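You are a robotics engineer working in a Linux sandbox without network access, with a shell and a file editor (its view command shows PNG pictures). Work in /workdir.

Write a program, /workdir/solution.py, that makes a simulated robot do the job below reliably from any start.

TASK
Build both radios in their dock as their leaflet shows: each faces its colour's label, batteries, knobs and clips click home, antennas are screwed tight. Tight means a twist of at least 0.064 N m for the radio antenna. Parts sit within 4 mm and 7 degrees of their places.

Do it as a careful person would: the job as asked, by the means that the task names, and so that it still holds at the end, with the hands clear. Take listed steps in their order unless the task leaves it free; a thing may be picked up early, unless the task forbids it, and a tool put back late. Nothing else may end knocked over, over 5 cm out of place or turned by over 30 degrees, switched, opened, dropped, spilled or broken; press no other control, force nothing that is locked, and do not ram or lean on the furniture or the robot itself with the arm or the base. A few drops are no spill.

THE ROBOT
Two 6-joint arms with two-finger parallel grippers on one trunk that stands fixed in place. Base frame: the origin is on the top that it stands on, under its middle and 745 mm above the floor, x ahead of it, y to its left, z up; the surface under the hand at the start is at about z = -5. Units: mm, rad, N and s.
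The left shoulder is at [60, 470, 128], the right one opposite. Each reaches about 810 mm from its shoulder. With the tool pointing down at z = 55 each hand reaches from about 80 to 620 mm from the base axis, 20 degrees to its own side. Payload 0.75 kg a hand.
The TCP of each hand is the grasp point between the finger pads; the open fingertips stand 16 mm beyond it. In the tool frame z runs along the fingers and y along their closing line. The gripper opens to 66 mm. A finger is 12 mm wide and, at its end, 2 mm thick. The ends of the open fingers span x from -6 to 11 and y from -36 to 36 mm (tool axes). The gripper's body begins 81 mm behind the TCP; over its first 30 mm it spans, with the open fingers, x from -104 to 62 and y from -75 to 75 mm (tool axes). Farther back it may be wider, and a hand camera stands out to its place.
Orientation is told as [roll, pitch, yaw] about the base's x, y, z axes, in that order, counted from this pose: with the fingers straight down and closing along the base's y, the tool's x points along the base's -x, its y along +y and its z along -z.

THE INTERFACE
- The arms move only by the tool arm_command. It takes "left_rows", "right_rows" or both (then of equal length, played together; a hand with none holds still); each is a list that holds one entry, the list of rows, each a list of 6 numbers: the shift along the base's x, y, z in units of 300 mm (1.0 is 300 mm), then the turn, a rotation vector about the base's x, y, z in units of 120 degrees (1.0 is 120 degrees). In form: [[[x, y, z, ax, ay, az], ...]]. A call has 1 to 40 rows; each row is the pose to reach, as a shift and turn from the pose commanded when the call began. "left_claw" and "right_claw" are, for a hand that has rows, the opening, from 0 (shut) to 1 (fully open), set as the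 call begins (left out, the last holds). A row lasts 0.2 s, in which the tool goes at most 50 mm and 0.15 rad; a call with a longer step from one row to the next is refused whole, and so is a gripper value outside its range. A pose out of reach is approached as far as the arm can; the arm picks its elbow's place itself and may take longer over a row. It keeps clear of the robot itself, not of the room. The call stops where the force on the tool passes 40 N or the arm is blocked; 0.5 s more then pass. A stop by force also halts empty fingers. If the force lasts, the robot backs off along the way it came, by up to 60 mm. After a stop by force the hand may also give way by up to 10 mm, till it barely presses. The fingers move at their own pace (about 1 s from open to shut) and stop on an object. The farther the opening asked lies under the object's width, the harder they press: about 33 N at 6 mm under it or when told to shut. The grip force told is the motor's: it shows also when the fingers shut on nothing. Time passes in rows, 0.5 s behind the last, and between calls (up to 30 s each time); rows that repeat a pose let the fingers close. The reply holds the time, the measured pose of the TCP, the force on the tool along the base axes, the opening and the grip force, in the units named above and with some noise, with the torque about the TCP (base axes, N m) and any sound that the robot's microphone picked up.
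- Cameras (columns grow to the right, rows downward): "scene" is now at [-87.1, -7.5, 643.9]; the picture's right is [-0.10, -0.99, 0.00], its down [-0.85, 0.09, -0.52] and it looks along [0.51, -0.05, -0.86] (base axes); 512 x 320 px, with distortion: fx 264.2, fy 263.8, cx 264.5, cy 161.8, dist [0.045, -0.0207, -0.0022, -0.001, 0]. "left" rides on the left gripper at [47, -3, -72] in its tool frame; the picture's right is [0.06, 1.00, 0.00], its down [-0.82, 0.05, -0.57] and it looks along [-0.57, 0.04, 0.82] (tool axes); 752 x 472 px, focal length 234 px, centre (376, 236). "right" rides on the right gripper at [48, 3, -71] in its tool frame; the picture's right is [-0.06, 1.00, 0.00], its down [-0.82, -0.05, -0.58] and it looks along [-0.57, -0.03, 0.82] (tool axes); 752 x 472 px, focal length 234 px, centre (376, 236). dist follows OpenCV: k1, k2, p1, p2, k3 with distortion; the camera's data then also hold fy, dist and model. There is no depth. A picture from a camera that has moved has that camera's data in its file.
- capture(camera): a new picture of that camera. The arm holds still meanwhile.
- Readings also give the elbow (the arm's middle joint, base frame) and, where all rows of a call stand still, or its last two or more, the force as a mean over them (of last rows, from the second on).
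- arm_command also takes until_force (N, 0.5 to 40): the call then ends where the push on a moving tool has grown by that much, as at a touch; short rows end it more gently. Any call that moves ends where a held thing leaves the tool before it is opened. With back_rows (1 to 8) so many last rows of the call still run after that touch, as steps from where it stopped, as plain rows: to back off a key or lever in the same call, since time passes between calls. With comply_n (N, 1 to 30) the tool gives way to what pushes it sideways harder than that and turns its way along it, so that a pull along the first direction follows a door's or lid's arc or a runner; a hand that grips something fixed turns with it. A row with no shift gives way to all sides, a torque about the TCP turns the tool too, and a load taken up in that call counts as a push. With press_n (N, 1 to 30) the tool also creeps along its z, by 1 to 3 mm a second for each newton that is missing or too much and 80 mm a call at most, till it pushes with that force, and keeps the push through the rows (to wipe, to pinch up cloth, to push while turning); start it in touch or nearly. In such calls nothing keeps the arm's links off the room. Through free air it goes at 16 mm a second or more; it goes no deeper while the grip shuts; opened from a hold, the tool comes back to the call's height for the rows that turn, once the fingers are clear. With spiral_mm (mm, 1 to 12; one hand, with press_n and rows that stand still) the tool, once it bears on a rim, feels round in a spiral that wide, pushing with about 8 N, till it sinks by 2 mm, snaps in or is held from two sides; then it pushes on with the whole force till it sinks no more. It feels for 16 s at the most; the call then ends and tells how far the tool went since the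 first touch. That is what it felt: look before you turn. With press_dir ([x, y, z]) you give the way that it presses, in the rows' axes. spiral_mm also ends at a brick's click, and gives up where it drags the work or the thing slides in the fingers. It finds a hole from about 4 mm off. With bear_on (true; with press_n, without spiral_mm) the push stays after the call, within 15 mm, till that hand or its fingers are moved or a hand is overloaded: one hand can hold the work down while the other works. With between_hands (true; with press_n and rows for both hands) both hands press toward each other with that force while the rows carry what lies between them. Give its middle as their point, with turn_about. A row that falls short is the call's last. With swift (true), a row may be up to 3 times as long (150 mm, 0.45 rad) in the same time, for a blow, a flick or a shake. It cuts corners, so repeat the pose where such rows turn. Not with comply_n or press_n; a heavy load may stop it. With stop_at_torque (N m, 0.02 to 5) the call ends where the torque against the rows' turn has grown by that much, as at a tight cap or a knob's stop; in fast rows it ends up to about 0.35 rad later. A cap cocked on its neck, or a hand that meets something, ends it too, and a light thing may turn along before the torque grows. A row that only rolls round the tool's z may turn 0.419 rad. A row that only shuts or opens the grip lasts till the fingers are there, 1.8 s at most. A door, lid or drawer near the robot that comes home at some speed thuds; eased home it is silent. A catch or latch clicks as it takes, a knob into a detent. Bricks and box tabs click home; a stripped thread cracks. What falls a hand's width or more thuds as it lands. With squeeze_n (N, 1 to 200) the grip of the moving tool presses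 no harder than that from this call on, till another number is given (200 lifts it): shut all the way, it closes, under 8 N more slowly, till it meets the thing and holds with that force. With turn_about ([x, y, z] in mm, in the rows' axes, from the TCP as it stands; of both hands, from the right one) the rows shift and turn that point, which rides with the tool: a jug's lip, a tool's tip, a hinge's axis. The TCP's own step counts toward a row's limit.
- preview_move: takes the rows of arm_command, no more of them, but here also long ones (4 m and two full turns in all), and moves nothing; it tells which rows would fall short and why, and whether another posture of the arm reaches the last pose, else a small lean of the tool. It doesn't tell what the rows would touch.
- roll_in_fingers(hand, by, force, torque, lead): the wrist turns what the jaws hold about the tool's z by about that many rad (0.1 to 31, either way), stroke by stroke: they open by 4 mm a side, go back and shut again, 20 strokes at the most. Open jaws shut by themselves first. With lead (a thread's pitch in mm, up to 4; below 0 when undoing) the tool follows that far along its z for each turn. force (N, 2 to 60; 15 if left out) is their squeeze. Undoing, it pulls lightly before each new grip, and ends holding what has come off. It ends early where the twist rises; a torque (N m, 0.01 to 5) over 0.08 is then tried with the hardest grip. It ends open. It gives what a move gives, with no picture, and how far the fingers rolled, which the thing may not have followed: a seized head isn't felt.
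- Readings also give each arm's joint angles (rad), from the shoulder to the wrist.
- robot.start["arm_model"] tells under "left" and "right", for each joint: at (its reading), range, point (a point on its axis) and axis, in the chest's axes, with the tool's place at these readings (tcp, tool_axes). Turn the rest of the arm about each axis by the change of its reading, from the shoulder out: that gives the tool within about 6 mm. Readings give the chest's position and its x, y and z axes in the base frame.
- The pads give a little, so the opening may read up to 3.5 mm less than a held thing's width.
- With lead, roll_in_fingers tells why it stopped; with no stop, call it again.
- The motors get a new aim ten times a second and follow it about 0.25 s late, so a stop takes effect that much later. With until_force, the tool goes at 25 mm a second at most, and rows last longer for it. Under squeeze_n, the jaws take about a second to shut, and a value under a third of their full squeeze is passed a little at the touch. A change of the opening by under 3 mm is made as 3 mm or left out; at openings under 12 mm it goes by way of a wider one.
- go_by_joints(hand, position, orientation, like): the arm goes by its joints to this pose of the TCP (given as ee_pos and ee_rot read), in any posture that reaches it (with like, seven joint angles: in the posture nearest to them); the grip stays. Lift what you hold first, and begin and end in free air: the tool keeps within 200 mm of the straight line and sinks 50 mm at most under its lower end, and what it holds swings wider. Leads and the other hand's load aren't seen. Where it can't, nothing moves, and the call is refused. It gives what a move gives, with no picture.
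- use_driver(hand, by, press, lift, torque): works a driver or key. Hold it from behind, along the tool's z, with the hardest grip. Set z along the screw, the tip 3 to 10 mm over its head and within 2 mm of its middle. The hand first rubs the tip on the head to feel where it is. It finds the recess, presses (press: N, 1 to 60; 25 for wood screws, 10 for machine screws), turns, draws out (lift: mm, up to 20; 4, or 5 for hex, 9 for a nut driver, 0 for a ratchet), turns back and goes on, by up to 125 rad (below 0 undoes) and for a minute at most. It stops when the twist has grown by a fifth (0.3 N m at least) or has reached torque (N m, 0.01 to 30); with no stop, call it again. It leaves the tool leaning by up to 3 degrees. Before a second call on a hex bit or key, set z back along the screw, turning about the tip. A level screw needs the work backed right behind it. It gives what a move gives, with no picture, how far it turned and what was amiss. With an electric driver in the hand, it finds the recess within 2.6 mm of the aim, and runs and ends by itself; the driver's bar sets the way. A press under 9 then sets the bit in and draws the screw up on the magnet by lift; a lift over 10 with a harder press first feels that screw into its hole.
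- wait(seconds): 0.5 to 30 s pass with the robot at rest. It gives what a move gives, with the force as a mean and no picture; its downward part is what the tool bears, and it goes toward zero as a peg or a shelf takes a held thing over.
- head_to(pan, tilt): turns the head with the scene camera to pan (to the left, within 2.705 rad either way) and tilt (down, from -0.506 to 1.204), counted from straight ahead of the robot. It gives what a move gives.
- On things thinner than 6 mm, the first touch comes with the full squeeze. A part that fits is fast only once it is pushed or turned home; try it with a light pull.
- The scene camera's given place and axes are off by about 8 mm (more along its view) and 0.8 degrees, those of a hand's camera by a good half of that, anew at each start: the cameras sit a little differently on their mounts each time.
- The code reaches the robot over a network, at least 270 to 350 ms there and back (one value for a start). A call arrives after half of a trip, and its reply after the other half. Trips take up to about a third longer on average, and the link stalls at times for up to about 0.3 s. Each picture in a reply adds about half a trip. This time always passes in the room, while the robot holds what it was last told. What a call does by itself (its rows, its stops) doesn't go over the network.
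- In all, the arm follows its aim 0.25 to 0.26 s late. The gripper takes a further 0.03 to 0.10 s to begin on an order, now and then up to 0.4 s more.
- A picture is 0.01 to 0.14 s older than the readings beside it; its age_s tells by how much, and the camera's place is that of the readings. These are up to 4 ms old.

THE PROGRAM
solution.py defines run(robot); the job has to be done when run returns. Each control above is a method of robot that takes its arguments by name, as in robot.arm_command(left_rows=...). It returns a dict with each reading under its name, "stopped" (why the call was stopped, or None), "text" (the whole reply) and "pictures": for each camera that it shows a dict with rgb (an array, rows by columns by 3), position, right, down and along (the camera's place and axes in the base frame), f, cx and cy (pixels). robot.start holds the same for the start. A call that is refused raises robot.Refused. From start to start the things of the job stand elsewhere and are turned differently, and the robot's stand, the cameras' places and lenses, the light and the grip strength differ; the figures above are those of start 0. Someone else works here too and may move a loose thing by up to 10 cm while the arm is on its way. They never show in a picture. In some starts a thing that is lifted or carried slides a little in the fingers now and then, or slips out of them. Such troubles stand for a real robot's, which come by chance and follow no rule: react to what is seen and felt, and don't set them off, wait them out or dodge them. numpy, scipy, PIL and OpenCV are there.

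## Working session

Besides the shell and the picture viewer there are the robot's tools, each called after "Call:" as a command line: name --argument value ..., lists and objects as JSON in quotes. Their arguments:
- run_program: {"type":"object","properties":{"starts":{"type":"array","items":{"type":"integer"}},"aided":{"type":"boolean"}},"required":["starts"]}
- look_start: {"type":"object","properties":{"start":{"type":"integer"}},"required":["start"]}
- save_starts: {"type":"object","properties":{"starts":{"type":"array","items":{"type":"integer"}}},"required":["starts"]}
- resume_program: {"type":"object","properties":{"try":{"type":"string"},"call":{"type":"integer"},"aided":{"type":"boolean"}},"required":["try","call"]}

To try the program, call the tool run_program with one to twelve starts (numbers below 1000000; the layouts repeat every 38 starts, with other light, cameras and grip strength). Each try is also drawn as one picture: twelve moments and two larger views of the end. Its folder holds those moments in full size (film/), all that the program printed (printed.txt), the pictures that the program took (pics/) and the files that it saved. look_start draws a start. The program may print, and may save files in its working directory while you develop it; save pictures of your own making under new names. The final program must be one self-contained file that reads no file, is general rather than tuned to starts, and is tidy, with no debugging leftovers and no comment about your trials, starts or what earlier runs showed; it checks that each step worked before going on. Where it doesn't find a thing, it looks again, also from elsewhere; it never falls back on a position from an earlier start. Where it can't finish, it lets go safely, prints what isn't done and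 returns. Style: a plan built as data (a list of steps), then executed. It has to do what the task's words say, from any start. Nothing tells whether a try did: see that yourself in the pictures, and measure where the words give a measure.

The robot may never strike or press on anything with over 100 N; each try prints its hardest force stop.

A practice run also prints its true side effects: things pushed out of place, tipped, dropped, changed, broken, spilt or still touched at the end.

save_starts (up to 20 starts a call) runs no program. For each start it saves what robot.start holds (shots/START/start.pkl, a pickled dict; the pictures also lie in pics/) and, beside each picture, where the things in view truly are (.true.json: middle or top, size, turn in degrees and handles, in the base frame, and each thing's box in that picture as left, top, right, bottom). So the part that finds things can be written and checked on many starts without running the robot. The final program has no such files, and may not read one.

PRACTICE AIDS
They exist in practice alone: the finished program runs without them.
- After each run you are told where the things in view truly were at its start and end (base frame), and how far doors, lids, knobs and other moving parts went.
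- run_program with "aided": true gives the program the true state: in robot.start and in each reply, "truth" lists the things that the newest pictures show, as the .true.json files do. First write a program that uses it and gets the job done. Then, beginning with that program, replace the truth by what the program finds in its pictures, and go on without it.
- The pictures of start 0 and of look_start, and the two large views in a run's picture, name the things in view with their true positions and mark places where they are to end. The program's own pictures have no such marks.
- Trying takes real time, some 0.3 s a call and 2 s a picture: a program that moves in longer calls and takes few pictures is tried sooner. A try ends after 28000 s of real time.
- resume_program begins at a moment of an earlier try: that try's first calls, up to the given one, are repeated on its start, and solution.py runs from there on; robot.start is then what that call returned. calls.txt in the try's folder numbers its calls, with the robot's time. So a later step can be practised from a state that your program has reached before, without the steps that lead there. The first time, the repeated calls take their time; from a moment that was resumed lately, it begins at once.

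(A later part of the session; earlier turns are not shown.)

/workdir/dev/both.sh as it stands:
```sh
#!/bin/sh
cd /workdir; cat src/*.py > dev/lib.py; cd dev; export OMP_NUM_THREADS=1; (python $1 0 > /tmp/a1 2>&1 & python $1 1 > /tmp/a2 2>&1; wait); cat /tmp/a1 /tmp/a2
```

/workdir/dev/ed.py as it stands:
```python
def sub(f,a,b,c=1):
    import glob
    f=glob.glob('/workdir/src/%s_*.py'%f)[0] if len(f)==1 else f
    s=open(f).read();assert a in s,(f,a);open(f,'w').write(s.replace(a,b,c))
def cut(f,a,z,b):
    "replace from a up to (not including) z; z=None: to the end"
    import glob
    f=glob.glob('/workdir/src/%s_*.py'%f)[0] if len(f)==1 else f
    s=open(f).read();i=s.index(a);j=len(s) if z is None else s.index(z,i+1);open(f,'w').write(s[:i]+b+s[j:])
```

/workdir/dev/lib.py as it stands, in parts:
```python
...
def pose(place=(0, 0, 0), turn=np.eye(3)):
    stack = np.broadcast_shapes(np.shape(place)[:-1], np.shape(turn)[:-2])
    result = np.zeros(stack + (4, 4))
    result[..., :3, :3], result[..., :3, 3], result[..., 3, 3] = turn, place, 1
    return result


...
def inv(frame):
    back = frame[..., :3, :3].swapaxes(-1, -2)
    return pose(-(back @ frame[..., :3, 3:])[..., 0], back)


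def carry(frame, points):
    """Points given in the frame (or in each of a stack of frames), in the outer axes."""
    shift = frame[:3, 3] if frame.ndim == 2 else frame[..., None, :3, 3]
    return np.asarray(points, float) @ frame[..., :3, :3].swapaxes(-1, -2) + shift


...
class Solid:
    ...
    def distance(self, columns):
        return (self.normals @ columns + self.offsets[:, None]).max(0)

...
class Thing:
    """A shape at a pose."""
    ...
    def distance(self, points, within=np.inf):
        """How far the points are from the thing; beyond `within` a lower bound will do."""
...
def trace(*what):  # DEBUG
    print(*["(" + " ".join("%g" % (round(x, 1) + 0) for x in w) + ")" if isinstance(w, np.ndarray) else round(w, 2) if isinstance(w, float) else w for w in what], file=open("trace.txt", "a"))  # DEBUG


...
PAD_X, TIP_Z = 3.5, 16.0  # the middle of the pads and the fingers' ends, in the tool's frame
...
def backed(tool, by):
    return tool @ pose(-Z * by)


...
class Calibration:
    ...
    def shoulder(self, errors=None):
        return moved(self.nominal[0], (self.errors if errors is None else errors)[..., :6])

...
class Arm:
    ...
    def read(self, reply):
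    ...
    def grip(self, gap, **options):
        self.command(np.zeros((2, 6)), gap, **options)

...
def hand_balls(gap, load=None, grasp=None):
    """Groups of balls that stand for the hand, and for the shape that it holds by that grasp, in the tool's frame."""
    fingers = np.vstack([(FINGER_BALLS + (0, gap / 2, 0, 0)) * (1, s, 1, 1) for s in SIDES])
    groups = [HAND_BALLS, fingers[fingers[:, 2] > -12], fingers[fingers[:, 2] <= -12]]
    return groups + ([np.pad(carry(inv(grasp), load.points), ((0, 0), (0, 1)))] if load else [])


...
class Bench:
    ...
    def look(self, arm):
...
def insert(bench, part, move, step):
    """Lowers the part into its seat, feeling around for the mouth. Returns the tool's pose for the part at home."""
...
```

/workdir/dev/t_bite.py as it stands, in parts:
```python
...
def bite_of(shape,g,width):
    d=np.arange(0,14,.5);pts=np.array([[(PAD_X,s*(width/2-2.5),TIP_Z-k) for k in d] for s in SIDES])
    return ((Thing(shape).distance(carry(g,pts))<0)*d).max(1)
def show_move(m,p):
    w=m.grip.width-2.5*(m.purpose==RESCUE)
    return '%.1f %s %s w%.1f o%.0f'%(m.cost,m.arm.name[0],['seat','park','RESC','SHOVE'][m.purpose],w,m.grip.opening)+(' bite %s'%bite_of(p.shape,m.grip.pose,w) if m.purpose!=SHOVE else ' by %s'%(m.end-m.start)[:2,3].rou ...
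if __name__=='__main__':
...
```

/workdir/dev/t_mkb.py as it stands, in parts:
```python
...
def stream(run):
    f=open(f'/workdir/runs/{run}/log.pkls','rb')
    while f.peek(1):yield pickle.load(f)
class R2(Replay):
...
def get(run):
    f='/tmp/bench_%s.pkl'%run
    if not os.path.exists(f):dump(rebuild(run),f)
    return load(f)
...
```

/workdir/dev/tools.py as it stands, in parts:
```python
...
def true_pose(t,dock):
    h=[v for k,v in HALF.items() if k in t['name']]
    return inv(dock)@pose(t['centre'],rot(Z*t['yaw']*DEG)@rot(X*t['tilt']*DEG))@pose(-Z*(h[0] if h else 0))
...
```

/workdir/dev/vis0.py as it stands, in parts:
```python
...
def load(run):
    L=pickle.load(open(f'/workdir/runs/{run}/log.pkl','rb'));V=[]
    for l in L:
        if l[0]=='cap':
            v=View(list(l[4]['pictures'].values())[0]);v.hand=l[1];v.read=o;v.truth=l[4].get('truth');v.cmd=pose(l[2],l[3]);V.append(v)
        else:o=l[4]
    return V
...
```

Call:
run_program --starts '[5736,6876,6914,6952,6990,7028,6866,6904]' --aided true

```text
start 5736: the program ran to its end; ended at 584 s after 139 calls; force stops 0; side effects: none; picture: runs/058_start5736/film.png
truly, at the start (base frame, mm): yellow radio body middle [213.0, 212.0, 61.0], turned -37.0 degrees; blue radio body middle [109.0, -173.0, 61.0], turned -125.0 degrees; battery pack middle [252.0, 292.0, 10.0], turned -147.0 degrees; grey channel knob middle [174.0, 123.0, 9.0], turned 26.0 degrees; red volume knob middle [352.0, 72.0, 11.0], turned 132.0 degrees; belt clip middle [289.0, 194.0, 6.0], turned -8.0 degrees; radio antenna middle [373.0, 337.0, 45.0], turned -101.0 degrees; battery pack middle [273.0, -210.0, 10.0], turned -119.0 degrees; grey channel knob middle [95.0, -321.0, 9.0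], turned 12.0 degrees; red volume knob middle [346.0, -58.0, 11.0], turned -102.0 degrees; belt clip middle [148.0, -357.0, 6.0], turned -106.0 degrees; radio antenna middle [247.0, -341.0, 45.0], turned -101.0 degrees; radio leaflet middle [484.0, -300.0, 125.0], turned -101.0 degrees; sauce pump leaflet middle [590.0, 174.0, 125.0], turned -101.0 degrees
truly, at the end (base frame, mm): yellow radio body middle [213.0, 212.0, 61.0], turned -37.0 degrees; blue radio body middle [109.0, -172.0, 61.0], turned -125.0 degrees; battery pack middle [252.0, 292.0, 10.0], turned -147.0 degrees; grey channel knob middle [175.0, 121.0, 9.0], turned -62.0 degrees; red volume knob middle [352.0, 72.0, 11.0], turned 132.0 degrees; belt clip middle [290.0, 194.0, 6.0], turned -8.0 degrees; radio antenna middle [373.0, 337.0, 45.0], turned -101.0 degrees; battery pack middle [273.0, -210.0, 10.0], turned -119.0 degrees; grey channel knob middle [95.0, -323.0, 9.0], turned -76.0 degrees; red volume knob middle [346.0, -58.0, 11.0], turned -102.0 degrees; belt clip middle [148.0, -367.0, 6.0], turned -177.0 degrees; radio antenna middle [247.0, -341.0, 45.0], turned -101.0 degrees; radio leaflet middle [484.0, -300.0, 125.0], turned -101.0 degrees
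Setback the part is not in the fingers
Setback there is no way to take the clip
FREE after 2 [-189.2   14.1    2.3]

start 6876: the program ran to its end; ended at 384 s after 99 calls; force stops 0; side effects: none; picture: runs/058_start6876/film.png
truly, at the start (base frame, mm): yellow radio body middle [213.0, 212.0, 67.0], turned -37.0 degrees; blue radio body middle [109.0, -173.0, 67.0], turned -125.0 degrees; battery pack middle [252.0, 292.0, 16.0], turned -147.0 degrees; grey channel knob middle [174.0, 123.0, 15.0], turned 26.0 degrees; red volume knob middle [352.0, 72.0, 16.0], turned 132.0 degrees; belt clip middle [289.0, 194.0, 11.0], turned -8.0 degrees; radio antenna middle [373.0, 337.0, 50.0], turned -101.0 degrees; battery pack middle [273.0, -210.0, 16.0], turned -119.0 degrees; grey channel knob middle [95.0, -321.0, 15.0], turned 12.0 degrees; red volume knob middle [346.0, -58.0, 16.0], turned -102.0 degrees; belt clip middle [148.0, -357.0, 11.0], turned -106.0 degrees; radio antenna middle [247.0, -341.0, 50.0], turned -101.0 degrees; radio leaflet middle [484.0, -300.0, 131.0], turned -101.0 degrees; sauce pump leaflet middle [590.0, 174.0, 131.0], turned -101.0 degrees
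truly, at the end (base frame, mm): yellow radio body middle [213.0, 212.0, 67.0], turned -37.0 degrees; blue radio body middle [109.0, -172.0, 67.0], turned -125.0 degrees; battery pack middle [252.0, 292.0, 16.0], turned -147.0 degrees; grey channel knob middle [175.0, 121.0, 15.0], turned -62.0 degrees; red volume knob middle [352.0, 72.0, 16.0], turned 132.0 degrees; belt clip middle [290.0, 194.0, 11.0], turned -8.0 degrees; radio antenna middle [373.0, 337.0, 50.0], turned -101.0 degrees; battery pack middle [273.0, -210.0, 16.0], turned -119.0 degrees; grey channel knob middle [95.0, -323.0, 15.0], turned -76.0 degrees; red volume knob middle [346.0, -58.0, 16.0], turned -102.0 degrees; belt clip middle [146.0, -362.0, 12.0], turned -172.0 degrees; radio antenna middle [247.0, -341.0, 50.0], turned -101.0 degrees; radio leaflet middle [484.0, -300.0, 131.0], turned -101.0 degrees
Setback the part is not in the fingers
FREE after 1 [-189.    14.3    3.5]

start 6914: the program ran to its end; ended at 399 s after 96 calls; force stops 0; side effects: none; picture: runs/058_start6914/film.png
truly, at the start (base frame, mm): yellow radio body middle [213.0, 212.0, 59.0], turned -37.0 degrees; blue radio body middle [109.0, -173.0, 59.0], turned -125.0 degrees; battery pack middle [252.0, 292.0, 8.0], turned -147.0 degrees; grey channel knob middle [174.0, 123.0, 8.0], turned 26.0 degrees; red volume knob middle [352.0, 72.0, 9.0], turned 132.0 degrees; belt clip middle [289.0, 194.0, 4.0], turned -8.0 degrees; radio antenna middle [373.0, 337.0, 43.0], turned -101.0 degrees; battery pack middle [273.0, -210.0, 8.0], turned -119.0 degrees; grey channel knob middle [95.0, -321.0, 8.0], turned 12.0 degrees; red volume knob middle [346.0, -58.0, 9.0], turned -102.0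 degrees; belt clip middle [148.0, -357.0, 4.0], turned -106.0 degrees; radio antenna middle [247.0, -341.0, 43.0], turned -101.0 degrees; radio leaflet middle [484.0, -300.0, 123.0], turned -101.0 degrees; sauce pump leaflet middle [590.0, 174.0, 123.0], turned -101.0 degrees; twin radio dock middle [241.0, 11.0, 21.0], turned -101.0 degrees; white parts board middle [251.0, 9.0, 26.0], turned -101.0 degrees
truly, at the end (base frame, mm): yellow radio body middle [213.0, 212.0, 59.0], turned -37.0 degrees; blue radio body middle [109.0, -172.0, 59.0], turned -125.0 degrees; battery pack middle [252.0, 292.0, 8.0], turned -147.0 degrees; grey channel knob middle [175.0, 121.0, 8.0], turned -62.0 degrees; red volume knob middle [352.0, 72.0, 9.0], turned 132.0 degrees; belt clip middle [290.0, 194.0, 4.0], turned -8.0 degrees; radio antenna middle [373.0, 337.0, 43.0], turned -101.0 degrees; battery pack middle [273.0, -210.0, 8.0], turned -119.0 degrees; grey channel knob middle [95.0, -323.0, 8.0], turned -76.0 degrees; red volume knob middle [346.0, -58.0, 9.0], turned -102.0 degrees; belt clip middle [147.0, -363.0, 4.0], turned -171.0 degrees; radio antenna middle [247.0, -341.0, 43.0], turned -101.0 degrees; radio leaflet middle [484.0, -300.0, 123.0], turned -101.0 degrees
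Setback the part is not in the fingers
FREE after 1 [-189.2   14.3    3.5]

start 6952: the program ran to its end; ended at 272 s after 80 calls; force stops 0; side effects: none; picture: runs/058_start6952/film.png
truly, at the start (base frame, mm): yellow radio body middle [213.0, 212.0, 65.0], turned -37.0 degrees; blue radio body middle [109.0, -173.0, 65.0], turned -125.0 degrees; battery pack middle [252.0, 292.0, 14.0], turned -147.0 degrees; grey channel knob middle [174.0, 123.0, 13.0], turned 26.0 degrees; red volume knob middle [352.0, 72.0, 14.0], turned 132.0 degrees; belt clip middle [289.0, 194.0, 9.0], turned -8.0 degrees; radio antenna middle [373.0, 337.0, 48.0], turned -101.0 degrees; battery pack middle [273.0, -210.0, 14.0], turned -119.0 degrees; grey channel knob middle [95.0, -321.0, 13.0], turned 12.0 degrees; red volume knob middle [346.0, -58.0, 14.0], turned -102.0 degrees; belt clip middle [148.0, -357.0, 9.0], turned -106.0 degrees; radio antenna middle [247.0, -341.0, 48.0], turned -101.0 degrees; twin radio dock middle [241.0, 11.0, 27.0], turned -101.0 degrees; white parts board middle [251.0, 9.0, 32.0], turned -101.0 degrees; radio leaflet middle [484.0, -300.0, 128.0], turned -101.0 degrees; sauce pump leaflet middle [590.0, 174.0, 128.0], turned -101.0 degrees
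truly, at the end (base frame, mm): yellow radio body middle [213.0, 212.0, 65.0], turned -37.0 degrees; blue radio body middle [109.0, -173.0, 65.0], turned -125.0 degrees; battery pack middle [252.0, 292.0, 14.0], turned -147.0 degrees; grey channel knob middle [175.0, 121.0, 13.0], turned -62.0 degrees; red volume knob middle [352.0, 72.0, 14.0], turned 132.0 degrees; belt clip middle [289.0, 194.0, 9.0], turned -8.0 degrees; radio antenna middle [373.0, 337.0, 48.0], turned -101.0 degrees; battery pack middle [273.0, -210.0, 14.0], turned -119.0 degrees; grey channel knob middle [95.0, -323.0, 13.0], turned -78.0 degrees; red volume knob middle [346.0, -58.0, 14.0], turned -102.0 degrees; belt clip middle [201.0, -186.0, 9.0], turned 173.0 degrees; radio antenna middle [247.0, -341.0, 48.0], turned -101.0 degrees; radio leaflet middle [484.0, -300.0, 128.0], turned -101.0 degrees
Setback the clip has turned in the fingers
FREE after 1 [200.5  -3.7   3.6]

start 6990: the program ran to its end; ended at 562 s after 135 calls; force stops 0; side effects: none; picture: runs/058_start6990/film.png
truly, at the start (base frame, mm): yellow radio body middle [213.0, 212.0, 64.0], turned -37.0 degrees; blue radio body middle [109.0, -173.0, 64.0], turned -125.0 degrees; battery pack middle [252.0, 292.0, 13.0], turned -147.0 degrees; grey channel knob middle [174.0, 123.0, 12.0], turned 26.0 degrees; red volume knob middle [352.0, 72.0, 13.0], turned 132.0 degrees; belt clip middle [289.0, 194.0, 8.0], turned -8.0 degrees; radio antenna middle [373.0, 337.0, 47.0], turned -101.0 degrees; battery pack middle [273.0, -210.0, 13.0], turned -119.0 degrees; grey channel knob middle [95.0, -321.0, 12.0], turned 12.0 degrees; red volume knob middle [346.0, -58.0, 13.0], turned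 -102.0 degrees; belt clip middle [148.0, -357.0, 8.0], turned -106.0 degrees; radio antenna middle [247.0, -341.0, 47.0], turned -101.0 degrees; radio leaflet middle [484.0, -300.0, 128.0], turned -101.0 degrees; sauce pump leaflet middle [590.0, 174.0, 128.0], turned -101.0 degrees; twin radio dock middle [241.0, 11.0, 26.0], turned -101.0 degrees; white parts board middle [251.0, 9.0, 31.0], turned -101.0 degrees
truly, at the end (base frame, mm): yellow radio body middle [213.0, 212.0, 64.0], turned -37.0 degrees; blue radio body middle [109.0, -172.0, 64.0], turned -125.0 degrees; battery pack middle [252.0, 292.0, 13.0], turned -147.0 degrees; grey channel knob middle [175.0, 121.0, 12.0], turned -63.0 degrees; red volume knob middle [352.0, 72.0, 13.0], turned 132.0 degrees; belt clip middle [290.0, 194.0, 8.0], turned -8.0 degrees; radio antenna middle [373.0, 337.0, 47.0], turned -101.0 degrees; battery pack middle [273.0, -210.0, 13.0], turned -119.0 degrees; grey channel knob middle [95.0, -323.0, 12.0], turned -78.0 degrees; red volume knob middle [346.0, -58.0, 13.0], turned -102.0 degrees; belt clip middle [146.0, -362.0, 9.0], turned -172.0 degrees; radio antenna middle [247.0, -341.0, 47.0], turned -101.0 degrees; radio leaflet middle [484.0, -300.0, 128.0], turned -101.0 degrees
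Setback the part is not in the fingers
Setback there is no way to take the clip
FREE after 2 [414.7 -34.   -1. ]

start 7028: the program ran to its end; ended at 295 s after 85 calls; force stops 0; side effects: none; picture: runs/058_start7028/film.png
truly, at the start (base frame, mm): yellow radio body middle [213.0, 212.0, 59.0], turned -37.0 degrees; blue radio body middle [109.0, -173.0, 59.0], turned -125.0 degrees; battery pack middle [252.0, 292.0, 8.0], turned -147.0 degrees; grey channel knob middle [174.0, 123.0, 7.0], turned 26.0 degrees; red volume knob middle [352.0, 72.0, 9.0], turned 132.0 degrees; belt clip middle [289.0, 194.0, 4.0], turned -8.0 degrees; radio antenna middle [373.0, 337.0, 43.0], turned -101.0 degrees; battery pack middle [273.0, -210.0, 8.0], turned -119.0 degrees; grey channel knob middle [95.0, -321.0, 7.0], turned 12.0 degrees; red volume knob middle [346.0, -58.0, 9.0], turned -102.0 degrees; belt clip middle [148.0, -357.0, 4.0], turned -106.0 degrees; radio antenna middle [247.0, -341.0, 43.0], turned -101.0 degrees; twin radio dock middle [241.0, 11.0, 21.0], turned -101.0 degrees; white parts board middle [251.0, 9.0, 26.0], turned -101.0 degrees; radio leaflet middle [484.0, -300.0, 123.0], turned -101.0 degrees; sauce pump leaflet middle [590.0, 174.0, 123.0], turned -101.0 degrees
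truly, at the end (base frame, mm): yellow radio body middle [213.0, 212.0, 59.0], turned -37.0 degrees; blue radio body middle [109.0, -173.0, 59.0], turned -125.0 degrees; battery pack middle [252.0, 292.0, 8.0], turned -147.0 degrees; grey channel knob middle [175.0, 121.0, 7.0], turned -63.0 degrees; red volume knob middle [352.0, 72.0, 9.0], turned 132.0 degrees; belt clip middle [289.0, 194.0, 4.0], turned -8.0 degrees; radio antenna middle [373.0, 337.0, 43.0], turned -101.0 degrees; battery pack middle [273.0, -210.0, 8.0], turned -119.0 degrees; grey channel knob middle [95.0, -323.0, 7.0], turned -76.0 degrees; red volume knob middle [346.0, -58.0, 9.0], turned -102.0 degrees; belt clip middle [202.0, -186.0, 4.0], turned 173.0 degrees; radio antenna middle [247.0, -341.0, 43.0], turned -101.0 degrees; radio leaflet middle [484.0, -300.0, 123.0], turned -101.0 degrees
Setback the clip has turned in the fingers
FREE after 1 [200.5  -2.4   3.7]

start 6866: the program ran to its end; ended at 249 s after 75 calls; force stops 0; side effects: none; picture: runs/058_start6866/film.png
truly, at the start (base frame, mm): yellow radio body middle [11.0, 102.0, 11.0], turned -93.0 degrees; blue radio body middle [211.0, -260.0, 60.0], turned 128.0 degrees; battery pack middle [114.0, 2.0, 9.0], turned -157.0 degrees; grey channel knob middle [281.0, 400.0, -2.0], turned -20.0 degrees; red volume knob middle [199.0, 259.0, 10.0], turned -156.0 degrees; belt clip middle [163.0, 336.0, 5.0], turned 161.0 degrees; radio antenna middle [208.0, 344.0, 44.0], turned -77.0 degrees; battery pack middle [358.0, -92.0, 9.0], turned -176.0 degrees; grey channel knob middle [298.0, -397.0, -2.0], turned -93.0 degrees; red volume knob middle [136.0, -205.0, -2.0], turned 102.0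 degrees; belt clip middle [131.0, -105.0, 2.0], turned 70.0 degrees; radio antenna middle [358.0, -330.0, 44.0], turned -77.0 degrees; sauce pump leaflet middle [472.0, 279.0, 124.0], turned -77.0 degrees; radio leaflet middle [556.0, -183.0, 124.0], turned -77.0 degrees
truly, at the end (base frame, mm): yellow radio body middle [11.0, 102.0, 11.0], turned -93.0 degrees; blue radio body middle [211.0, -260.0, 60.0], turned 128.0 degrees; battery pack middle [114.0, 2.0, 9.0], turned -157.0 degrees; grey channel knob middle [281.0, 400.0, -2.0], turned -20.0 degrees; red volume knob middle [199.0, 259.0, 10.0], turned -156.0 degrees; belt clip middle [180.0, 190.0, 5.0], turned 72.0 degrees; radio antenna middle [208.0, 344.0, 44.0], turned -77.0 degrees; battery pack middle [358.0, -92.0, 9.0], turned -176.0 degrees; grey channel knob middle [298.0, -397.0, -2.0], turned -93.0 degrees; red volume knob middle [136.0, -205.0, -2.0], turned 102.0 degrees; belt clip middle [131.0, -105.0, 1.0], turned 70.0 degrees; radio antenna middle [358.0, -330.0, 44.0], turned -77.0 degrees; sauce pump leaflet middle [472.0, 279.0, 124.0], turned -77.0 degrees
FREE after 1 [-201.7    9.9    4. ]

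start 6904: the program ran to its end; ended at 267 s after 77 calls; force stops 0; side effects: none; picture: runs/058_start6904/film.png
truly, at the start (base frame, mm): yellow radio body middle [-1.0, 92.0, 12.0], turned -80.0 degrees; blue radio body middle [211.0, -260.0, 61.0], turned 128.0 degrees; battery pack middle [114.0, 2.0, 10.0], turned -157.0 degrees; grey channel knob middle [281.0, 400.0, -1.0], turned -20.0 degrees; red volume knob middle [199.0, 259.0, 11.0], turned -156.0 degrees; belt clip middle [163.0, 336.0, 6.0], turned 161.0 degrees; radio antenna middle [208.0, 344.0, 45.0], turned -77.0 degrees; battery pack middle [358.0, -92.0, 10.0], turned -176.0 degrees; grey channel knob middle [298.0, -397.0, -1.0], turned -93.0 degrees; red volume knob middle [136.0, -205.0, -1.0], turned 102.0 degrees; belt clip middle [131.0, -105.0, 2.0], turned 70.0 degrees; radio antenna middle [358.0, -330.0, 45.0], turned -77.0 degrees; sauce pump leaflet middle [472.0, 279.0, 125.0], turned -77.0 degrees; radio leaflet middle [556.0, -183.0, 125.0], turned -77.0 degrees
truly, at the end (base frame, mm): yellow radio body middle [-1.0, 92.0, 12.0], turned -80.0 degrees; blue radio body middle [211.0, -260.0, 61.0], turned 128.0 degrees; battery pack middle [114.0, 2.0, 10.0], turned -157.0 degrees; grey channel knob middle [281.0, 400.0, -1.0], turned -20.0 degrees; red volume knob middle [199.0, 259.0, 11.0], turned -156.0 degrees; belt clip middle [179.0, 187.0, 6.0], turned 53.0 degrees; radio antenna middle [208.0, 344.0, 45.0], turned -77.0 degrees; battery pack middle [358.0, -92.0, 10.0], turned -176.0 degrees; grey channel knob middle [298.0, -397.0, -1.0], turned -93.0 degrees; red volume knob middle [136.0, -205.0, -1.0], turned 102.0 degrees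; belt clip middle [131.0, -105.0, 2.0], turned 70.0 degrees; radio antenna middle [358.0, -330.0, 45.0], turned -77.0 degrees; sauce pump leaflet middle [472.0, 279.0, 125.0], turned -77.0 degrees
Setback the clip has turned in the fingers
FREE after 1 [-198.     8.4    4.5]
```

```bash
cd /workdir && for s in 5736 6876 6914 6952 6990 7028 6866 6904; do echo "--- $s"; sed -n '/saved state0/,$p' runs/058_start$s/trace.txt | grep -v "rejected\|peak MB\|saved" | cut -c1-190 | head -14; done; ls runs/058_start6952
```

```text
--- 5736
  found clip (378.5 -24.2 3.2) 0.77/0.94 tilt 73 err 0.3
== clip 1 right 27.41 (229.6 3.4 -6.7) (-0.9 -0.4 0.3) lean [12, 12] (26.5, 30, 0) SKEW
  #55 clip 0.93 true (381.8 8 -6.4) err (-0.2 0.1 -0.3) tilt 72/73
  confirm 0.82 64.86 
  gripped 15.4 (3 0 0.1 -0.2 0.6 0)
! the part is not in the fingers
!! the part is not in the fingers
  in nook (325 -30 62) 756 0.05
  in nook (397.1 -14.9 0) 2525 0.54
  found clip (405.3 -19.1 2.6) 0.54/0.81 tilt 90 err 17.2
!! there is no way to take the clip
  in nook (325 -30 62) 756 0.04
  in nook (397.1 -14.9 0) 2525 0.46
--- 6876
  found clip (378.4 -24 4.2) 0.72/0.94 tilt 72 err 0.8
== clip 1 right 27.41 (229.4 3.3 -7.3) (-0.9 -0.4 0.3) lean [12, 12] (26.5, 30, 0) SKEW
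  #54 clip 0.94 true (381.8 7.7 -7.2) err (-0.2 0.5 0.7) tilt 72/72
  confirm 0.75 72.27 
  gripped 12.8 (3.6 0 0.1 -0.6 0.8 0)
! the part is not in the fingers
!! the part is not in the fingers
  in nook (325 -30 62) 756 0.12
  in nook (397 -15.5 0) 2546 0.05
--- 6914
== clip 1 right 28.61 (229.5 3.4 -7.4) (-0.9 -0.4 0.3) lean [12, 12] (26.5, 30, 0) SKEW
  #50 clip 0.83 true (381.8 7.8 -7) err (0 0.1 0.2) tilt 72/72
  confirm 0.83 71.42 
  gripped 12.4 (2.6 0 -4 -0.9 0.5 0)
! the part is not in the fingers
!! the part is not in the fingers
  in nook (325 -30 62) 756 0.14
  in nook (397.2 -14.6 0) 2554 0.44
--- 6952
== clip 1 right 29.15 (229.5 3.3 -7.3) (-0.9 -0.4 0.3) lean [12, 12] (26.5, 30, 0) SKEW
  #52 clip 0.95 true (381.9 7.9 -6.7) err (-0.4 0.4 0.7) tilt 72/72
  confirm 0.83 66.84 
  gripped 23.0 (-0.5 0 -0.9 0.1 0 0)
  #62 clip 0.12 moved (0.1 0 1.4 0 -0.3 0.1) true (231.1 10.8 33.9) err (0.5 -5.4 -1.1) tilt 72/72
! the clip has turned in the fingers
  #65 clip 0.09 moved (0.2 0 -0.1 0 1.4 -0.2) true (228.8 10.6 34.2) err (-0.1 -5 0.2) tilt 72/71
!! the clip has turned in the fingers
  found clip (200.5 -3.7 3.6) 0.83/0.99 tilt 73 err 0.4
--- 6990
  found clip (378.4 -24.3 4.6) 0.73/0.93 tilt 72 err 1.1
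== clip 1 right 26.45 (229.5 3.3 -7.4) (-0.9 -0.4 0.3) lean [12, 12] (26.5, 30, 0) SKEW
  #54 clip 0.95 true (381.8 7.8 -7) err (-0.2 0.3 1) tilt 72/72
  confirm 0.77 67.21 
  gripped 14.6 (1.6 0 -1.6 -0.8 0.3 0)
! the part is not in the fingers
!! the part is not in the fingers
  in nook (325 -30 62) 756 0.04
  in nook (397.4 -15.6 0) 2520 0.51
  found clip (396.1 -22.7 6.5) 0.51/0.57 tilt 81 err 12.7
!! there is no way to take the clip
  in nook (325 -30 62) 756 0.06
  in nook (397.4 -15.6 0) 2520 0.53
  found clip (414.7 -34 -1) 0.53/0.70 tilt 73 err 32.4
--- 7028
  found clip (378.4 -24.1 3.8) 0.74/0.94 tilt 72 err 0.5
== clip 1 right 30.6 (229.5 3.3 -7.4) (-0.9 -0.4 0.3) lean [12, 12] (26.5, 30, 0) SKEW
  #56 clip 0.96 true (381.8 7.8 -6.9) err (-0.3 0.3 0.3) tilt 72/72
  confirm 0.8 69.36 
  gripped 22.8 (-0.6 0 -0.7 0.1 -0.9 0)
  #66 clip 0.07 moved (-0.5 0 0.3 0 2 0.1) true (232.2 7.9 34.6) err (-0.2 -5.1 0) tilt 72/70
! the clip has turned in the fingers
  #69 clip 0.08 moved (-0.7 0.1 -2.7 0 -0.1 0.2) true (231 12 36.2) err (-0.3 -5.5 2.1) tilt 72/72
!! the clip has turned in the fingers
  found clip (200.5 -2.4 3.7) 0.79/0.98 tilt 72 err 0.3
--- 6866
== clip -1 left 21.34 (-217.4 -17.3 -7.1) (0.5 0.8 0.3) lean [33, 33] (32.5, 36, 0) SKEW
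  #49 clip 0.90 true (-319.8 7 -6.9) err (-0.8 0.2 0) tilt 72/72
  confirm 0.9 81.99 
  gripped 31.9 (-0.2 0 -0.7 -0.1 -0.4 0)
  #60 clip 1.00 moved (1.2 0 -1.5 -0.5 1.1 0.9) true (-217.2 -18.8 35.3) err (-0.6 0.4 1.7) tilt 71/71
  parked (-1.4 1 1.5 -0.8 -0.1 1.1) (-1 6.1 20.7)
  found clip (-201.7 9.9 4) 0.68/0.69 tilt 73 err 0.7
--- 6904
== clip -1 left 21.64 (-217.1 -17.3 -7.1) (0.5 0.8 0.3) lean [28, 28] (26.5, 30, 0) SKEW
  #51 clip 0.96 true (-319.9 7.2 -7.3) err (-0.3 0.1 1.2) tilt 72/71
  confirm 0.88 89.3 
  gripped 22.2 (0.5 0 -1.6 0.1 0.3 0)
  #59 clip 0.14 moved (-0.9 0 -1.8 0 2.4 0.1) true (-216.9 -17.8 35.9) err (-0.7 -1.6 2.4) tilt 73/74
! the clip has turned in the fingers
  #62 clip 0.15 moved (-0.9 0 -1.8 0 2.6 0.1) true (-214.6 -20.4 37.1) err (-0.5 -1.7 2.7) tilt 73/74
!! the clip has turned in the fingers
  found clip (-198 8.4 4.5) 0.86/0.98 tilt 73 err 1.0
calls.txt
film
film.png
log.pkls
pics
printed.txt
solution.py
state0.pkl
trace.txt
v0052.jpg
v0062.jpg
v0065.jpg
```

```bash
cd /workdir/dev && cat > t_58.py <<'E'
from t_mkb import *
for s in (5736,6876,6914,6952,6990,7028):
    run='058_start%d'%s;b,st=load(f'/workdir/runs/{run}/state0.pkl');b.robot=b.arms[0].robot=b.arms[1].robot=R2(st);a=b.arms[1]
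    tr=open(f'/workdir/runs/{run}/trace.txt').read();n0=int(tr.split('saved state0.pkl at call ')[1].split()[0]);n1=int(tr.split('== clip')[1].split('#')[1].split()[0])
    print('---',s,'shoulder',a.model.shoulder()[:3,3],'base',a.base.pose[:3,3])
    for i,(n,kw,o) in enumerate(stream(run)):
        if n!='capture':[x.read(o) for x in b.arms]
        elif i>n0:
            b.robot.next=o;b.look(a)
            if i==n1:
                t=min([t for t in o['truth'] if 'clip' in t['name']],key=lambda t:t['centre'][1]);P=true_pose(t,b.D)
        if i>n1:
            T=inv(P)@a.tool;g=a.gap
            print(i,'tip',carry(T,(PAD_X,0,TIP_Z)).round(1),'z',T[:3,2],'y',T[:3,1],'gap %.1f'%g,'F',a.force.round(),kw.get('right_claw'),[l for l in o['text'].split('\n') if l and not l.startswith(('left','right','chest','head','time_s','stops so far'))])
            if kw.get('right_claw')==0:break
E
python t_58.py
```

```text
--- 5736 shoulder [504.92 -84.43 125.  ] base [504.77 -89.14 124.81]
56 tip [-3.8 24.  24.8] z [ 0.2  -0.92 -0.32] y [-0.93 -0.08 -0.36] gap 29.9 F [0. 1. 3.] None []
57 tip [ 1.3  6.9 17.9] z [ 0.21 -0.92 -0.33] y [-0.93 -0.08 -0.36] gap 30.2 F [0. 0. 3.] None []
58 tip [ 1.3  6.6 18.7] z [ 0.2  -0.92 -0.32] y [-0.93 -0.08 -0.36] gap 30.2 F [ 1. -1. -1.] None []
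59 tip [ 4.2  7.7 17.4] z [ 0.21 -0.92 -0.33] y [-0.94 -0.1  -0.33] gap 15.4 F [-1. -8. 16.] 0.0 []
--- 6876 shoulder [504.56 -83.3  120.88] base [504.91 -89.4  121.2 ]
55 tip [-5.6 27.7 25.5] z [ 0.2  -0.93 -0.3 ] y [-0.93 -0.09 -0.36] gap 29.9 F [0. 1. 3.] None []
56 tip [-4.5 26.  24.7] z [ 0.2  -0.93 -0.3 ] y [-0.93 -0.09 -0.35] gap 29.9 F [2. 4. 0.] None []
57 tip [-0.8  7.3 17.1] z [ 0.21 -0.93 -0.31] y [-0.93 -0.09 -0.36] gap 29.9 F [0. 0. 3.] None []
58 tip [ 0.   7.4 18.2] z [ 0.21 -0.93 -0.3 ] y [-0.93 -0.09 -0.37] gap 29.9 F [ 2.  2. -1.] None []
59 tip [ 5.7  8.9 17.1] z [ 0.23 -0.92 -0.3 ] y [-0.94 -0.13 -0.32] gap 12.8 F [ 0. -8. 10.] 0.0 []
--- 6914 shoulder [504.55 -84.65 127.66] base [505.01 -88.72 127.67]
51 tip [-5.7 27.8 26.3] z [ 0.19 -0.93 -0.31] y [-0.93 -0.07 -0.36] gap 30.0 F [-1.  1.  3.] None []
52 tip [-4.3 26.3 25.8] z [ 0.19 -0.93 -0.31] y [-0.93 -0.07 -0.36] gap 30.0 F [1. 2. 2.] None []
53 tip [ 1.4  6.3 18.3] z [ 0.2  -0.93 -0.31] y [-0.93 -0.09 -0.36] gap 30.0 F [0. 1. 4.] None []
54 tip [ 9.6  4.7 18. ] z [ 0.23 -0.92 -0.3 ] y [-0.94 -0.13 -0.31] gap 12.4 F [ -3. -10.  10.] 0.0 []
--- 6952 shoulder [504.63 -83.62 122.65] base [504.91 -89.59 123.24]
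53 tip [-6.2 28.1 24.3] z [ 0.2  -0.93 -0.31] y [-0.93 -0.08 -0.36] gap 30.0 F [0. 1. 3.] None []
54 tip [-4.6 28.2 25.1] z [ 0.21 -0.93 -0.31] y [-0.93 -0.08 -0.37] gap 30.0 F [ 3.  2. -1.] None []
55 tip [-3.6 25.8 26.3] z [ 0.21 -0.93 -0.31] y [-0.93 -0.08 -0.37] gap 30.0 F [2. 2. 1.] None []
56 tip [ 1.6  5.8 19.9] z [ 0.21 -0.93 -0.3 ] y [-0.93 -0.09 -0.37] gap 30.0 F [1. 1. 6.] None []
57 tip [ 1.3  5.9 19.4] z [ 0.21 -0.93 -0.31] y [-0.93 -0.09 -0.36] gap 29.4 F [-0.  2.  2.] None []
58 tip [ 0.4  6.1 19.2] z [ 0.21 -0.93 -0.31] y [-0.93 -0.09 -0.36] gap 23.0 F [1. 2. 1.] 0.0 []
--- 6990 shoulder [504.47 -84.16 124.45] base [505.22 -89.69 124.54]
55 tip [-4.8 26.3 25.3] z [ 0.19 -0.93 -0.31] y [-0.93 -0.07 -0.36] gap 30.0 F [-1.  2.  3.] None []
56 tip [-4.  26.8 25.3] z [ 0.2  -0.93 -0.3 ] y [-0.93 -0.08 -0.36] gap 30.0 F [ 1.  2. -1.] None []
57 tip [ 1.1  7.7 17.4] z [ 0.22 -0.93 -0.3 ] y [-0.93 -0.1  -0.36] gap 30.3 F [ 1. -1.  4.] None []
58 tip [ 0.3  7.4 18.2] z [ 0.21 -0.93 -0.3 ] y [-0.93 -0.09 -0.37] gap 30.0 F [ 2.  4. -2.] None []
59 tip [ 6.2  7.  19. ] z [ 0.23 -0.93 -0.3 ] y [-0.93 -0.13 -0.33] gap 14.6 F [-1. -6.  8.] 0.0 []
--- 7028 shoulder [505.07 -84.45 127.92] base [505.32 -89.53 128.19]
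57 tip [-4.  25.7 25. ] z [ 0.21 -0.93 -0.31] y [-0.93 -0.09 -0.36] gap 30.0 F [0. 0. 3.] None []
58 tip [ 0.9  6.3 17.3] z [ 0.2  -0.93 -0.31] y [-0.93 -0.08 -0.36] gap 30.0 F [ 1. -0.  6.] None []
59 tip [ 0.8  6.3 17.4] z [ 0.2  -0.93 -0.31] y [-0.93 -0.08 -0.37] gap 30.0 F [2. 2. 3.] None []
60 tip [ 0.9  6.2 17.6] z [ 0.2  -0.93 -0.3 ] y [-0.93 -0.08 -0.37] gap 30.4 F [2. 1. 0.] None []
61 tip [ 0.5  5.8 19.2] z [ 0.2  -0.93 -0.3 ] y [-0.92 -0.07 -0.38] gap 30.0 F [ 2.  2. -2.] None []
62 tip [ 0.5  5.7 19.4] z [ 0.2  -0.94 -0.29] y [-0.92 -0.08 -0.38] gap 22.8 F [1. 1. 1.] 0.0 []
```

View /workdir/runs/058_start6952/v0062.jpg

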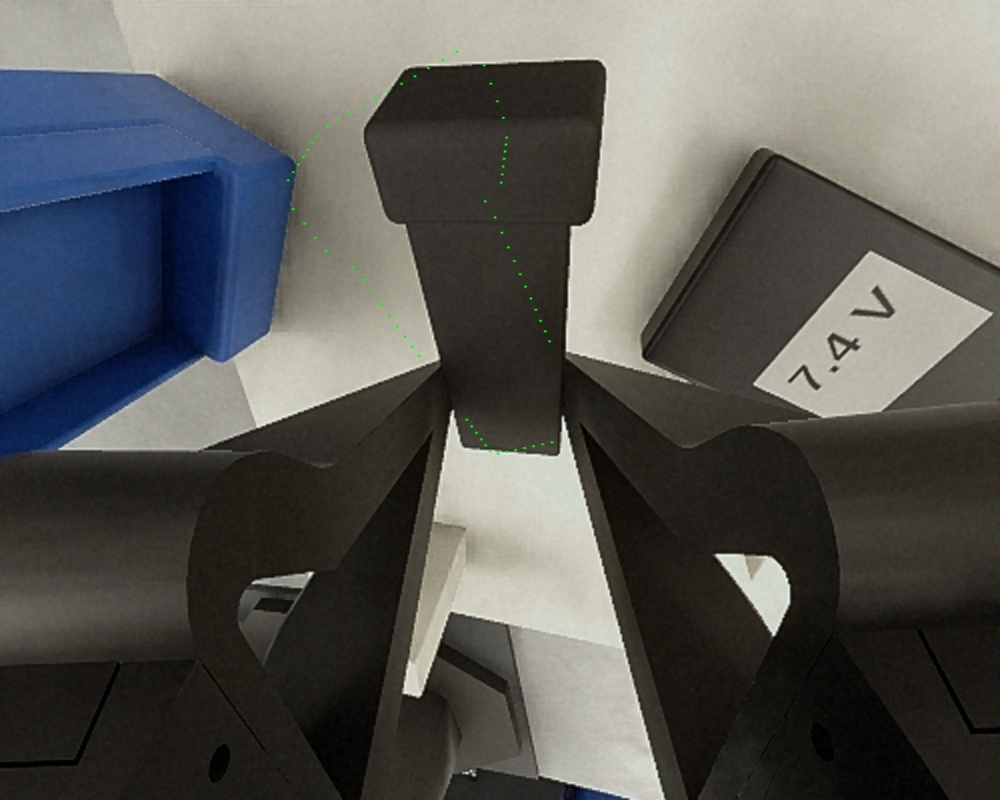

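```bash
cd /workdir && python - <<'E'
import sys;sys.path.insert(0,'dev')
from ed import *
sub('dev/t_bite.py','''def show_move(m,p):''','''def play_of(shape,g,opening):
    return min(Thing(shape).distance(carry(backed(g,k),hand_balls(opening)[1][:,:3])).min() for k in (0,2,4,6,8,10,13))
def show_move(m,p):''')
sub('dev/t_bite.py',"""(' bite %s'%bite_of(p.shape,m.grip.pose,w) if""","""(' bite %s play %.1f'%(bite_of(p.shape,m.grip.pose,w),play_of(p.shape,m.grip.pose,m.grip.opening)) if""")
E
sh dev/both.sh t_bite.py; grep -l "SKEW\|SHOVE" runs/*/trace.txt | tr '\n' ' '; for r in runs/0[345]*_start{36,2316,4596,18,56,29,67,34}; do [ -f $r/trace.txt ] && (echo "-- $r"; grep -A5 "SKEW\|SHOVE" $r/trace.txt | grep "==\|!\|gripped\|shoved" | cut -c1-130 | head -8); done
```

```text
16 battery [-38.  83.   8.] 16.7 l SHOVE w0.0 o0 by [-90.   0.]
16 clip [-281.   99.    3.] 19.7 l RESC w30.0 o42 bite [12.5  4. ] play 2.6 | 11.8 l SHOVE w0.0 o0 by [31. 11.]
18 red knob [-406.  -64.   -4.] 29.8 l RESC w14.2 o20 bite [7.5 5.5] play 0.6 | 37.3 l SHOVE w0.0 o0 by [ 16. -89.]
20 battery [75. 88.  8.] 25.5 r RESC w48.0 o54 bite [12.   8.5] play -0.0 | 15.1 r SHOVE w0.0 o0 by [58.  0.]
26 battery [-32. -96.   8.] 17.8 r SHOVE w0.0 o0 by [-58.   0.]
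26 clip [-347.   24.    4.] 21.5 l RESC w30.0 o42 bite [7.5 9.5] play 4.0 | 19.6 l SHOVE w0.0 o0 by [ 85. -31.]
34 battery [  15. -104.    9.] 21.5 l RESC w48.0 o60 bite [11.  10.5] play 2.2 | 26.1 l SHOVE w0.0 o0 by [-69. -58.]
34 red knob [403. 118.  -2.] 15.3 r park w14.2 o26 bite [5.5 5.5] play 6.1 | 14.1 r RESC w14.2 o26 bite [5. 6.] play 5.3 | 36.5 r SHOVE w0.0 o0 by [ 31. -11.]
36 clip [379. -24.   4.] 29.2 r RESC w24.0 o30 bite [3.5 5. ] play -0.2 | 27.3 r SHOVE w0.0 o0 by [-16. -89.]
13 battery [41. 94.  8.] 25.5 r RESC w48.0 o54 bite [ 9.5 10. ] play -0.1 | 21.9 l SHOVE w0.0 o0 by [17. 29.]
17 battery [346. -69.   8.] 19.3 r RESC w48.0 o60 bite [10.5 10.5] play 2.2 | 14.8 r SHOVE w0.0 o0 by [-44. -37.]
29 battery [ 74. -92.   9.] 31.1 r RESC w48.0 o54 bite [13.   7.5] play -1.4 | 38.9 l SHOVE w0.0 o0 by [31. 11.]
runs/032_start11/trace.txt runs/032_start12/trace.txt runs/032_start14/trace.txt runs/032_start17/trace.txt runs/032_start18/trace.txt runs/032_start9/trace.txt runs/033_start13/trace.txt runs/033_start16/trace.txt runs/033_start17/trace.txt runs/033_start26/trace.txt runs/033_start29/trace.txt runs/033_start36/trace.txt runs/034_start14/trace.txt runs/034_start18/trace.txt runs/034_start21/trace.txt runs/034_start29/trace.txt runs/035_start32/trace.txt runs/036_start24/trace.txt runs/038_start44/trace.txt runs/038_start46/trace.txt runs/039_start50/trace.txt runs/039_start53/trace.txt runs/039_start54/trace.txt runs/039_start55/trace.txt runs/039_start56/trace.txt runs/040_start58/trace.txt runs/040_start64/trace.txt runs/043_start2316/trace.txt runs/044_start2316/trace.txt runs/044_start67/trace.txt runs/044_start70/trace.txt runs/054_start3427/trace.txt runs/054_start44/trace.txt runs/054_start50/trace.txt runs/058_start5736/trace.txt runs/058_start6866/trace.txt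 runs/058_start6876/trace.txt runs/058_start6904/trace.txt runs/058_start6914/trace.txt runs/058_start6952/trace.txt runs/058_start6990/trace.txt runs/058_start7028/trace.txt -- runs/030_start36
-- runs/033_start36
== clip 1 right 35.28 (376.4 37.8 -5.9) (-0.1 -0.9 0.3) lean [45, 45] (0, 0, 0) SHOVE
  shoved (-5.2 29.5 0) (-3.8 31 0.4) (-0.9 4.9 -3.1) 0.0
== clip 1 right 10.13 (250 -37.7 -7.4) (0 -1 0.3) lean [2, 2] (24, 36, 4.5) 
== clip 1 right 31.06 (365.7 81.9 -6.1) (0 -1 0.3) lean [12, 12] (0, 0, 0) SHOVE
  shoved (-9.6 54.2 0) (-9 53.7 1) (-3 -3.2 -1.8) 0.6
== clip 1 right 7.98 (250 -37.7 -7.4) (0 -1 0.3) lean [7, 2] (24, 30, 5.5) 
-- runs/043_start2316
== clip 1 right 24.12 (278.2 22.2 -7.4) (-0.1 -0.9 0.3) lean [41, 41] (32.5, 36, 0) SKEW
  gripped 32.3 (-0.9 0 -1 0.3 -0.1 0)
! the clip has turned in the fingers
-- runs/044_start2316
== clip 1 right 21.18 (236.5 -19.7 -7.3) (-0.3 -0.9 0.3) lean [12, 12] (26.5, 30, 0) SKEW
  gripped 23.2 (-0.2 0 0 -0.1 0.2 0)
! the clip has turned in the fingers
-- runs/045_start2316
-- runs/032_start18
== yellow body -1 left 6.48 (-123.2 7.8 28.2) (-1 -0.2 0) lean [18, 18] (0, 0, 0) SHOVE
  shoved (12.5 21.7 0) (14.1 26.9 -1.1) (-1.6 4.7 2.5)
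== yellow body -1 left 3.55 (-174.9 -10.2 -1.1) (0 0 1) lean [14, 75] (22, 34, 1.5) 
== battery 1 left 13.5 (20.1 -165.1 -10.6) (0 0 1) lean [38, 55] (48, 60, 1.5) SKEW [ 12.  -0. -18.]
  gripped 49.3 (0.1 0 -0.6 -5.6 0.1 0)
== grey knob -1 right 15.1 (75.5 -26.9 50) (1 0.1 -0.1) lean [30, 30] (0, 0, 0) SHOVE
! the grey knob lies the other way round
!! the grey knob lies the other way round
-- runs/033_start18
-- runs/034_start18
== clip 1 right 10.95 (283.8 -87.1 11.8) (-1 -0.1 0.1) lean [11, 11] (23.5, 33, 0) SKEW
  gripped 20.1 (0.4 0 -1.1 0 0.2 0)
== clip 1 right 9.39 (290.4 -55.6 12.2) (-1 -0.1 0.1) lean [18, 18] (0, 0, 0) SHOVE
  shoved (5.7 32.5 0) (7.2 31.6 -1) (-2.6 -3.7 1.5) 0.0
== clip 1 right 9.12 (310.3 -38.8 12.3) (-1 -0.3 0.1) lean [15, 15] (0, 0, 0) SHOVE
  shoved (25.3 21.2 0) (25.8 22.2 1.3) (3 3.4 -2.1) 0.0
== clip 1 right 9.36 (185.2 22.4 11.8) (-0.3 -1 0.1) lean [3, 3] (23.5, 33, 0) SKEW
  gripped 20.1 (0.1 0 -1.4 -0.2 0 0)
-- runs/039_start56
== clip 1 right 11.29 (283.8 -86.7 11.7) (-1 -0.1 0.1) lean [12, 12] (23.5, 33, 0) SKEW
  gripped 19.9 (-0.6 0 -1.6 0 -0.2 0)
== clip 1 right 9.3 (299.5 -58.5 13.1) (-1 -0.1 0.1) lean [11, 11] (0, 0, 0) SHOVE
  shoved (16.5 28.6 0) (16.9 28 0.1) (-3.3 -2.9 0.9) 0.0
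== clip 1 right 9.47 (310.1 -58.1 13.2) (-1 -0.1 0) lean [16, 16] (0, 0, 0) SHOVE
  shoved (25.3 21.2 0) (25.1 21.7 2.7) (2.4 3.6 -0.5) 0.0
== clip 1 right 3.21 (325 -28 7) (0 0 1) lean [35, 38] (30, 42, 0.5) 
-- runs/030_start29
-- runs/033_start29
== battery 1 right 12.66 (-16.7 -113.8 7.1) (1 0.1 0) lean [11, 11] (0, 0, 0) SHOVE
  shoved (-51.7 -18.8 0) (-50.4 -16.9 2) (-0.3 -9.2 2.7) 0.0
== clip 1 right 48.82 (363.9 -57.4 -6.7) (-0.1 0.9 0.3) lean [28, 28] (30, 42, 0) SHOVE
  shoved (5.2 -29.5 0) (2.6 -27.7 3.3) (6.8 4.8 1.5) 30.0
!! no clip was found
!! no clip was found
== clip 1 right 46.65 (350.2 -23.4 11.6) (0.1 1 0) lean [41, 41] (0, 0, 0) SHOVE
! the clip is not where it was
-- runs/034_start29
== battery 1 right 25.01 (159.1 -45.6 7.8) (0.4 0.9 0) lean [31, 31] (50.5, 60, 0) SKEW
  gripped 50.4 (2.1 0 0.5 -0.3 0.7 0)
== clip 1 right 15.89 (270.7 34.8 -7.3) (-0.6 -0.7 0.3) lean [3, 3] (32.5, 42, 0) SKEW
  gripped 31.4 (-0.1 0 -0.5 0.1 -0.1 0)
-- runs/044_start67
== battery 1 left 25.29 (93.2 -95.6 8.2) (1 0.1 0) lean [30, 30] (0, 0, 0) SHOVE
  shoved (58 0 0) (60 2.9 1.3) (-0.4 7.4 0.5) 0.0
== battery 1 right 3.96 (150 -29.9 -0.6) (0 0 1) lean [15, 75] (48, 60, 1.5) 
== grey knob -1 left 10.79 (-157.4 -72.8 8.5) (0.7 -0.8 0) lean [10, 10] (0, 0, 0) SHOVE
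  shoved (-33 0 0) (-32.5 -1.4 -0.9) (0.3 -6.5 -0.2) 0.0
== grey knob -1 left 10.87 (-215.4 4.6 7.2) (-0.9 0.5 0) lean [29, 29] (17.3, 26.8, 0) SKEW
  gripped 13.1 (0.3 0 -0.9 0.3 -0.1 0)
-- runs/030_start34
```

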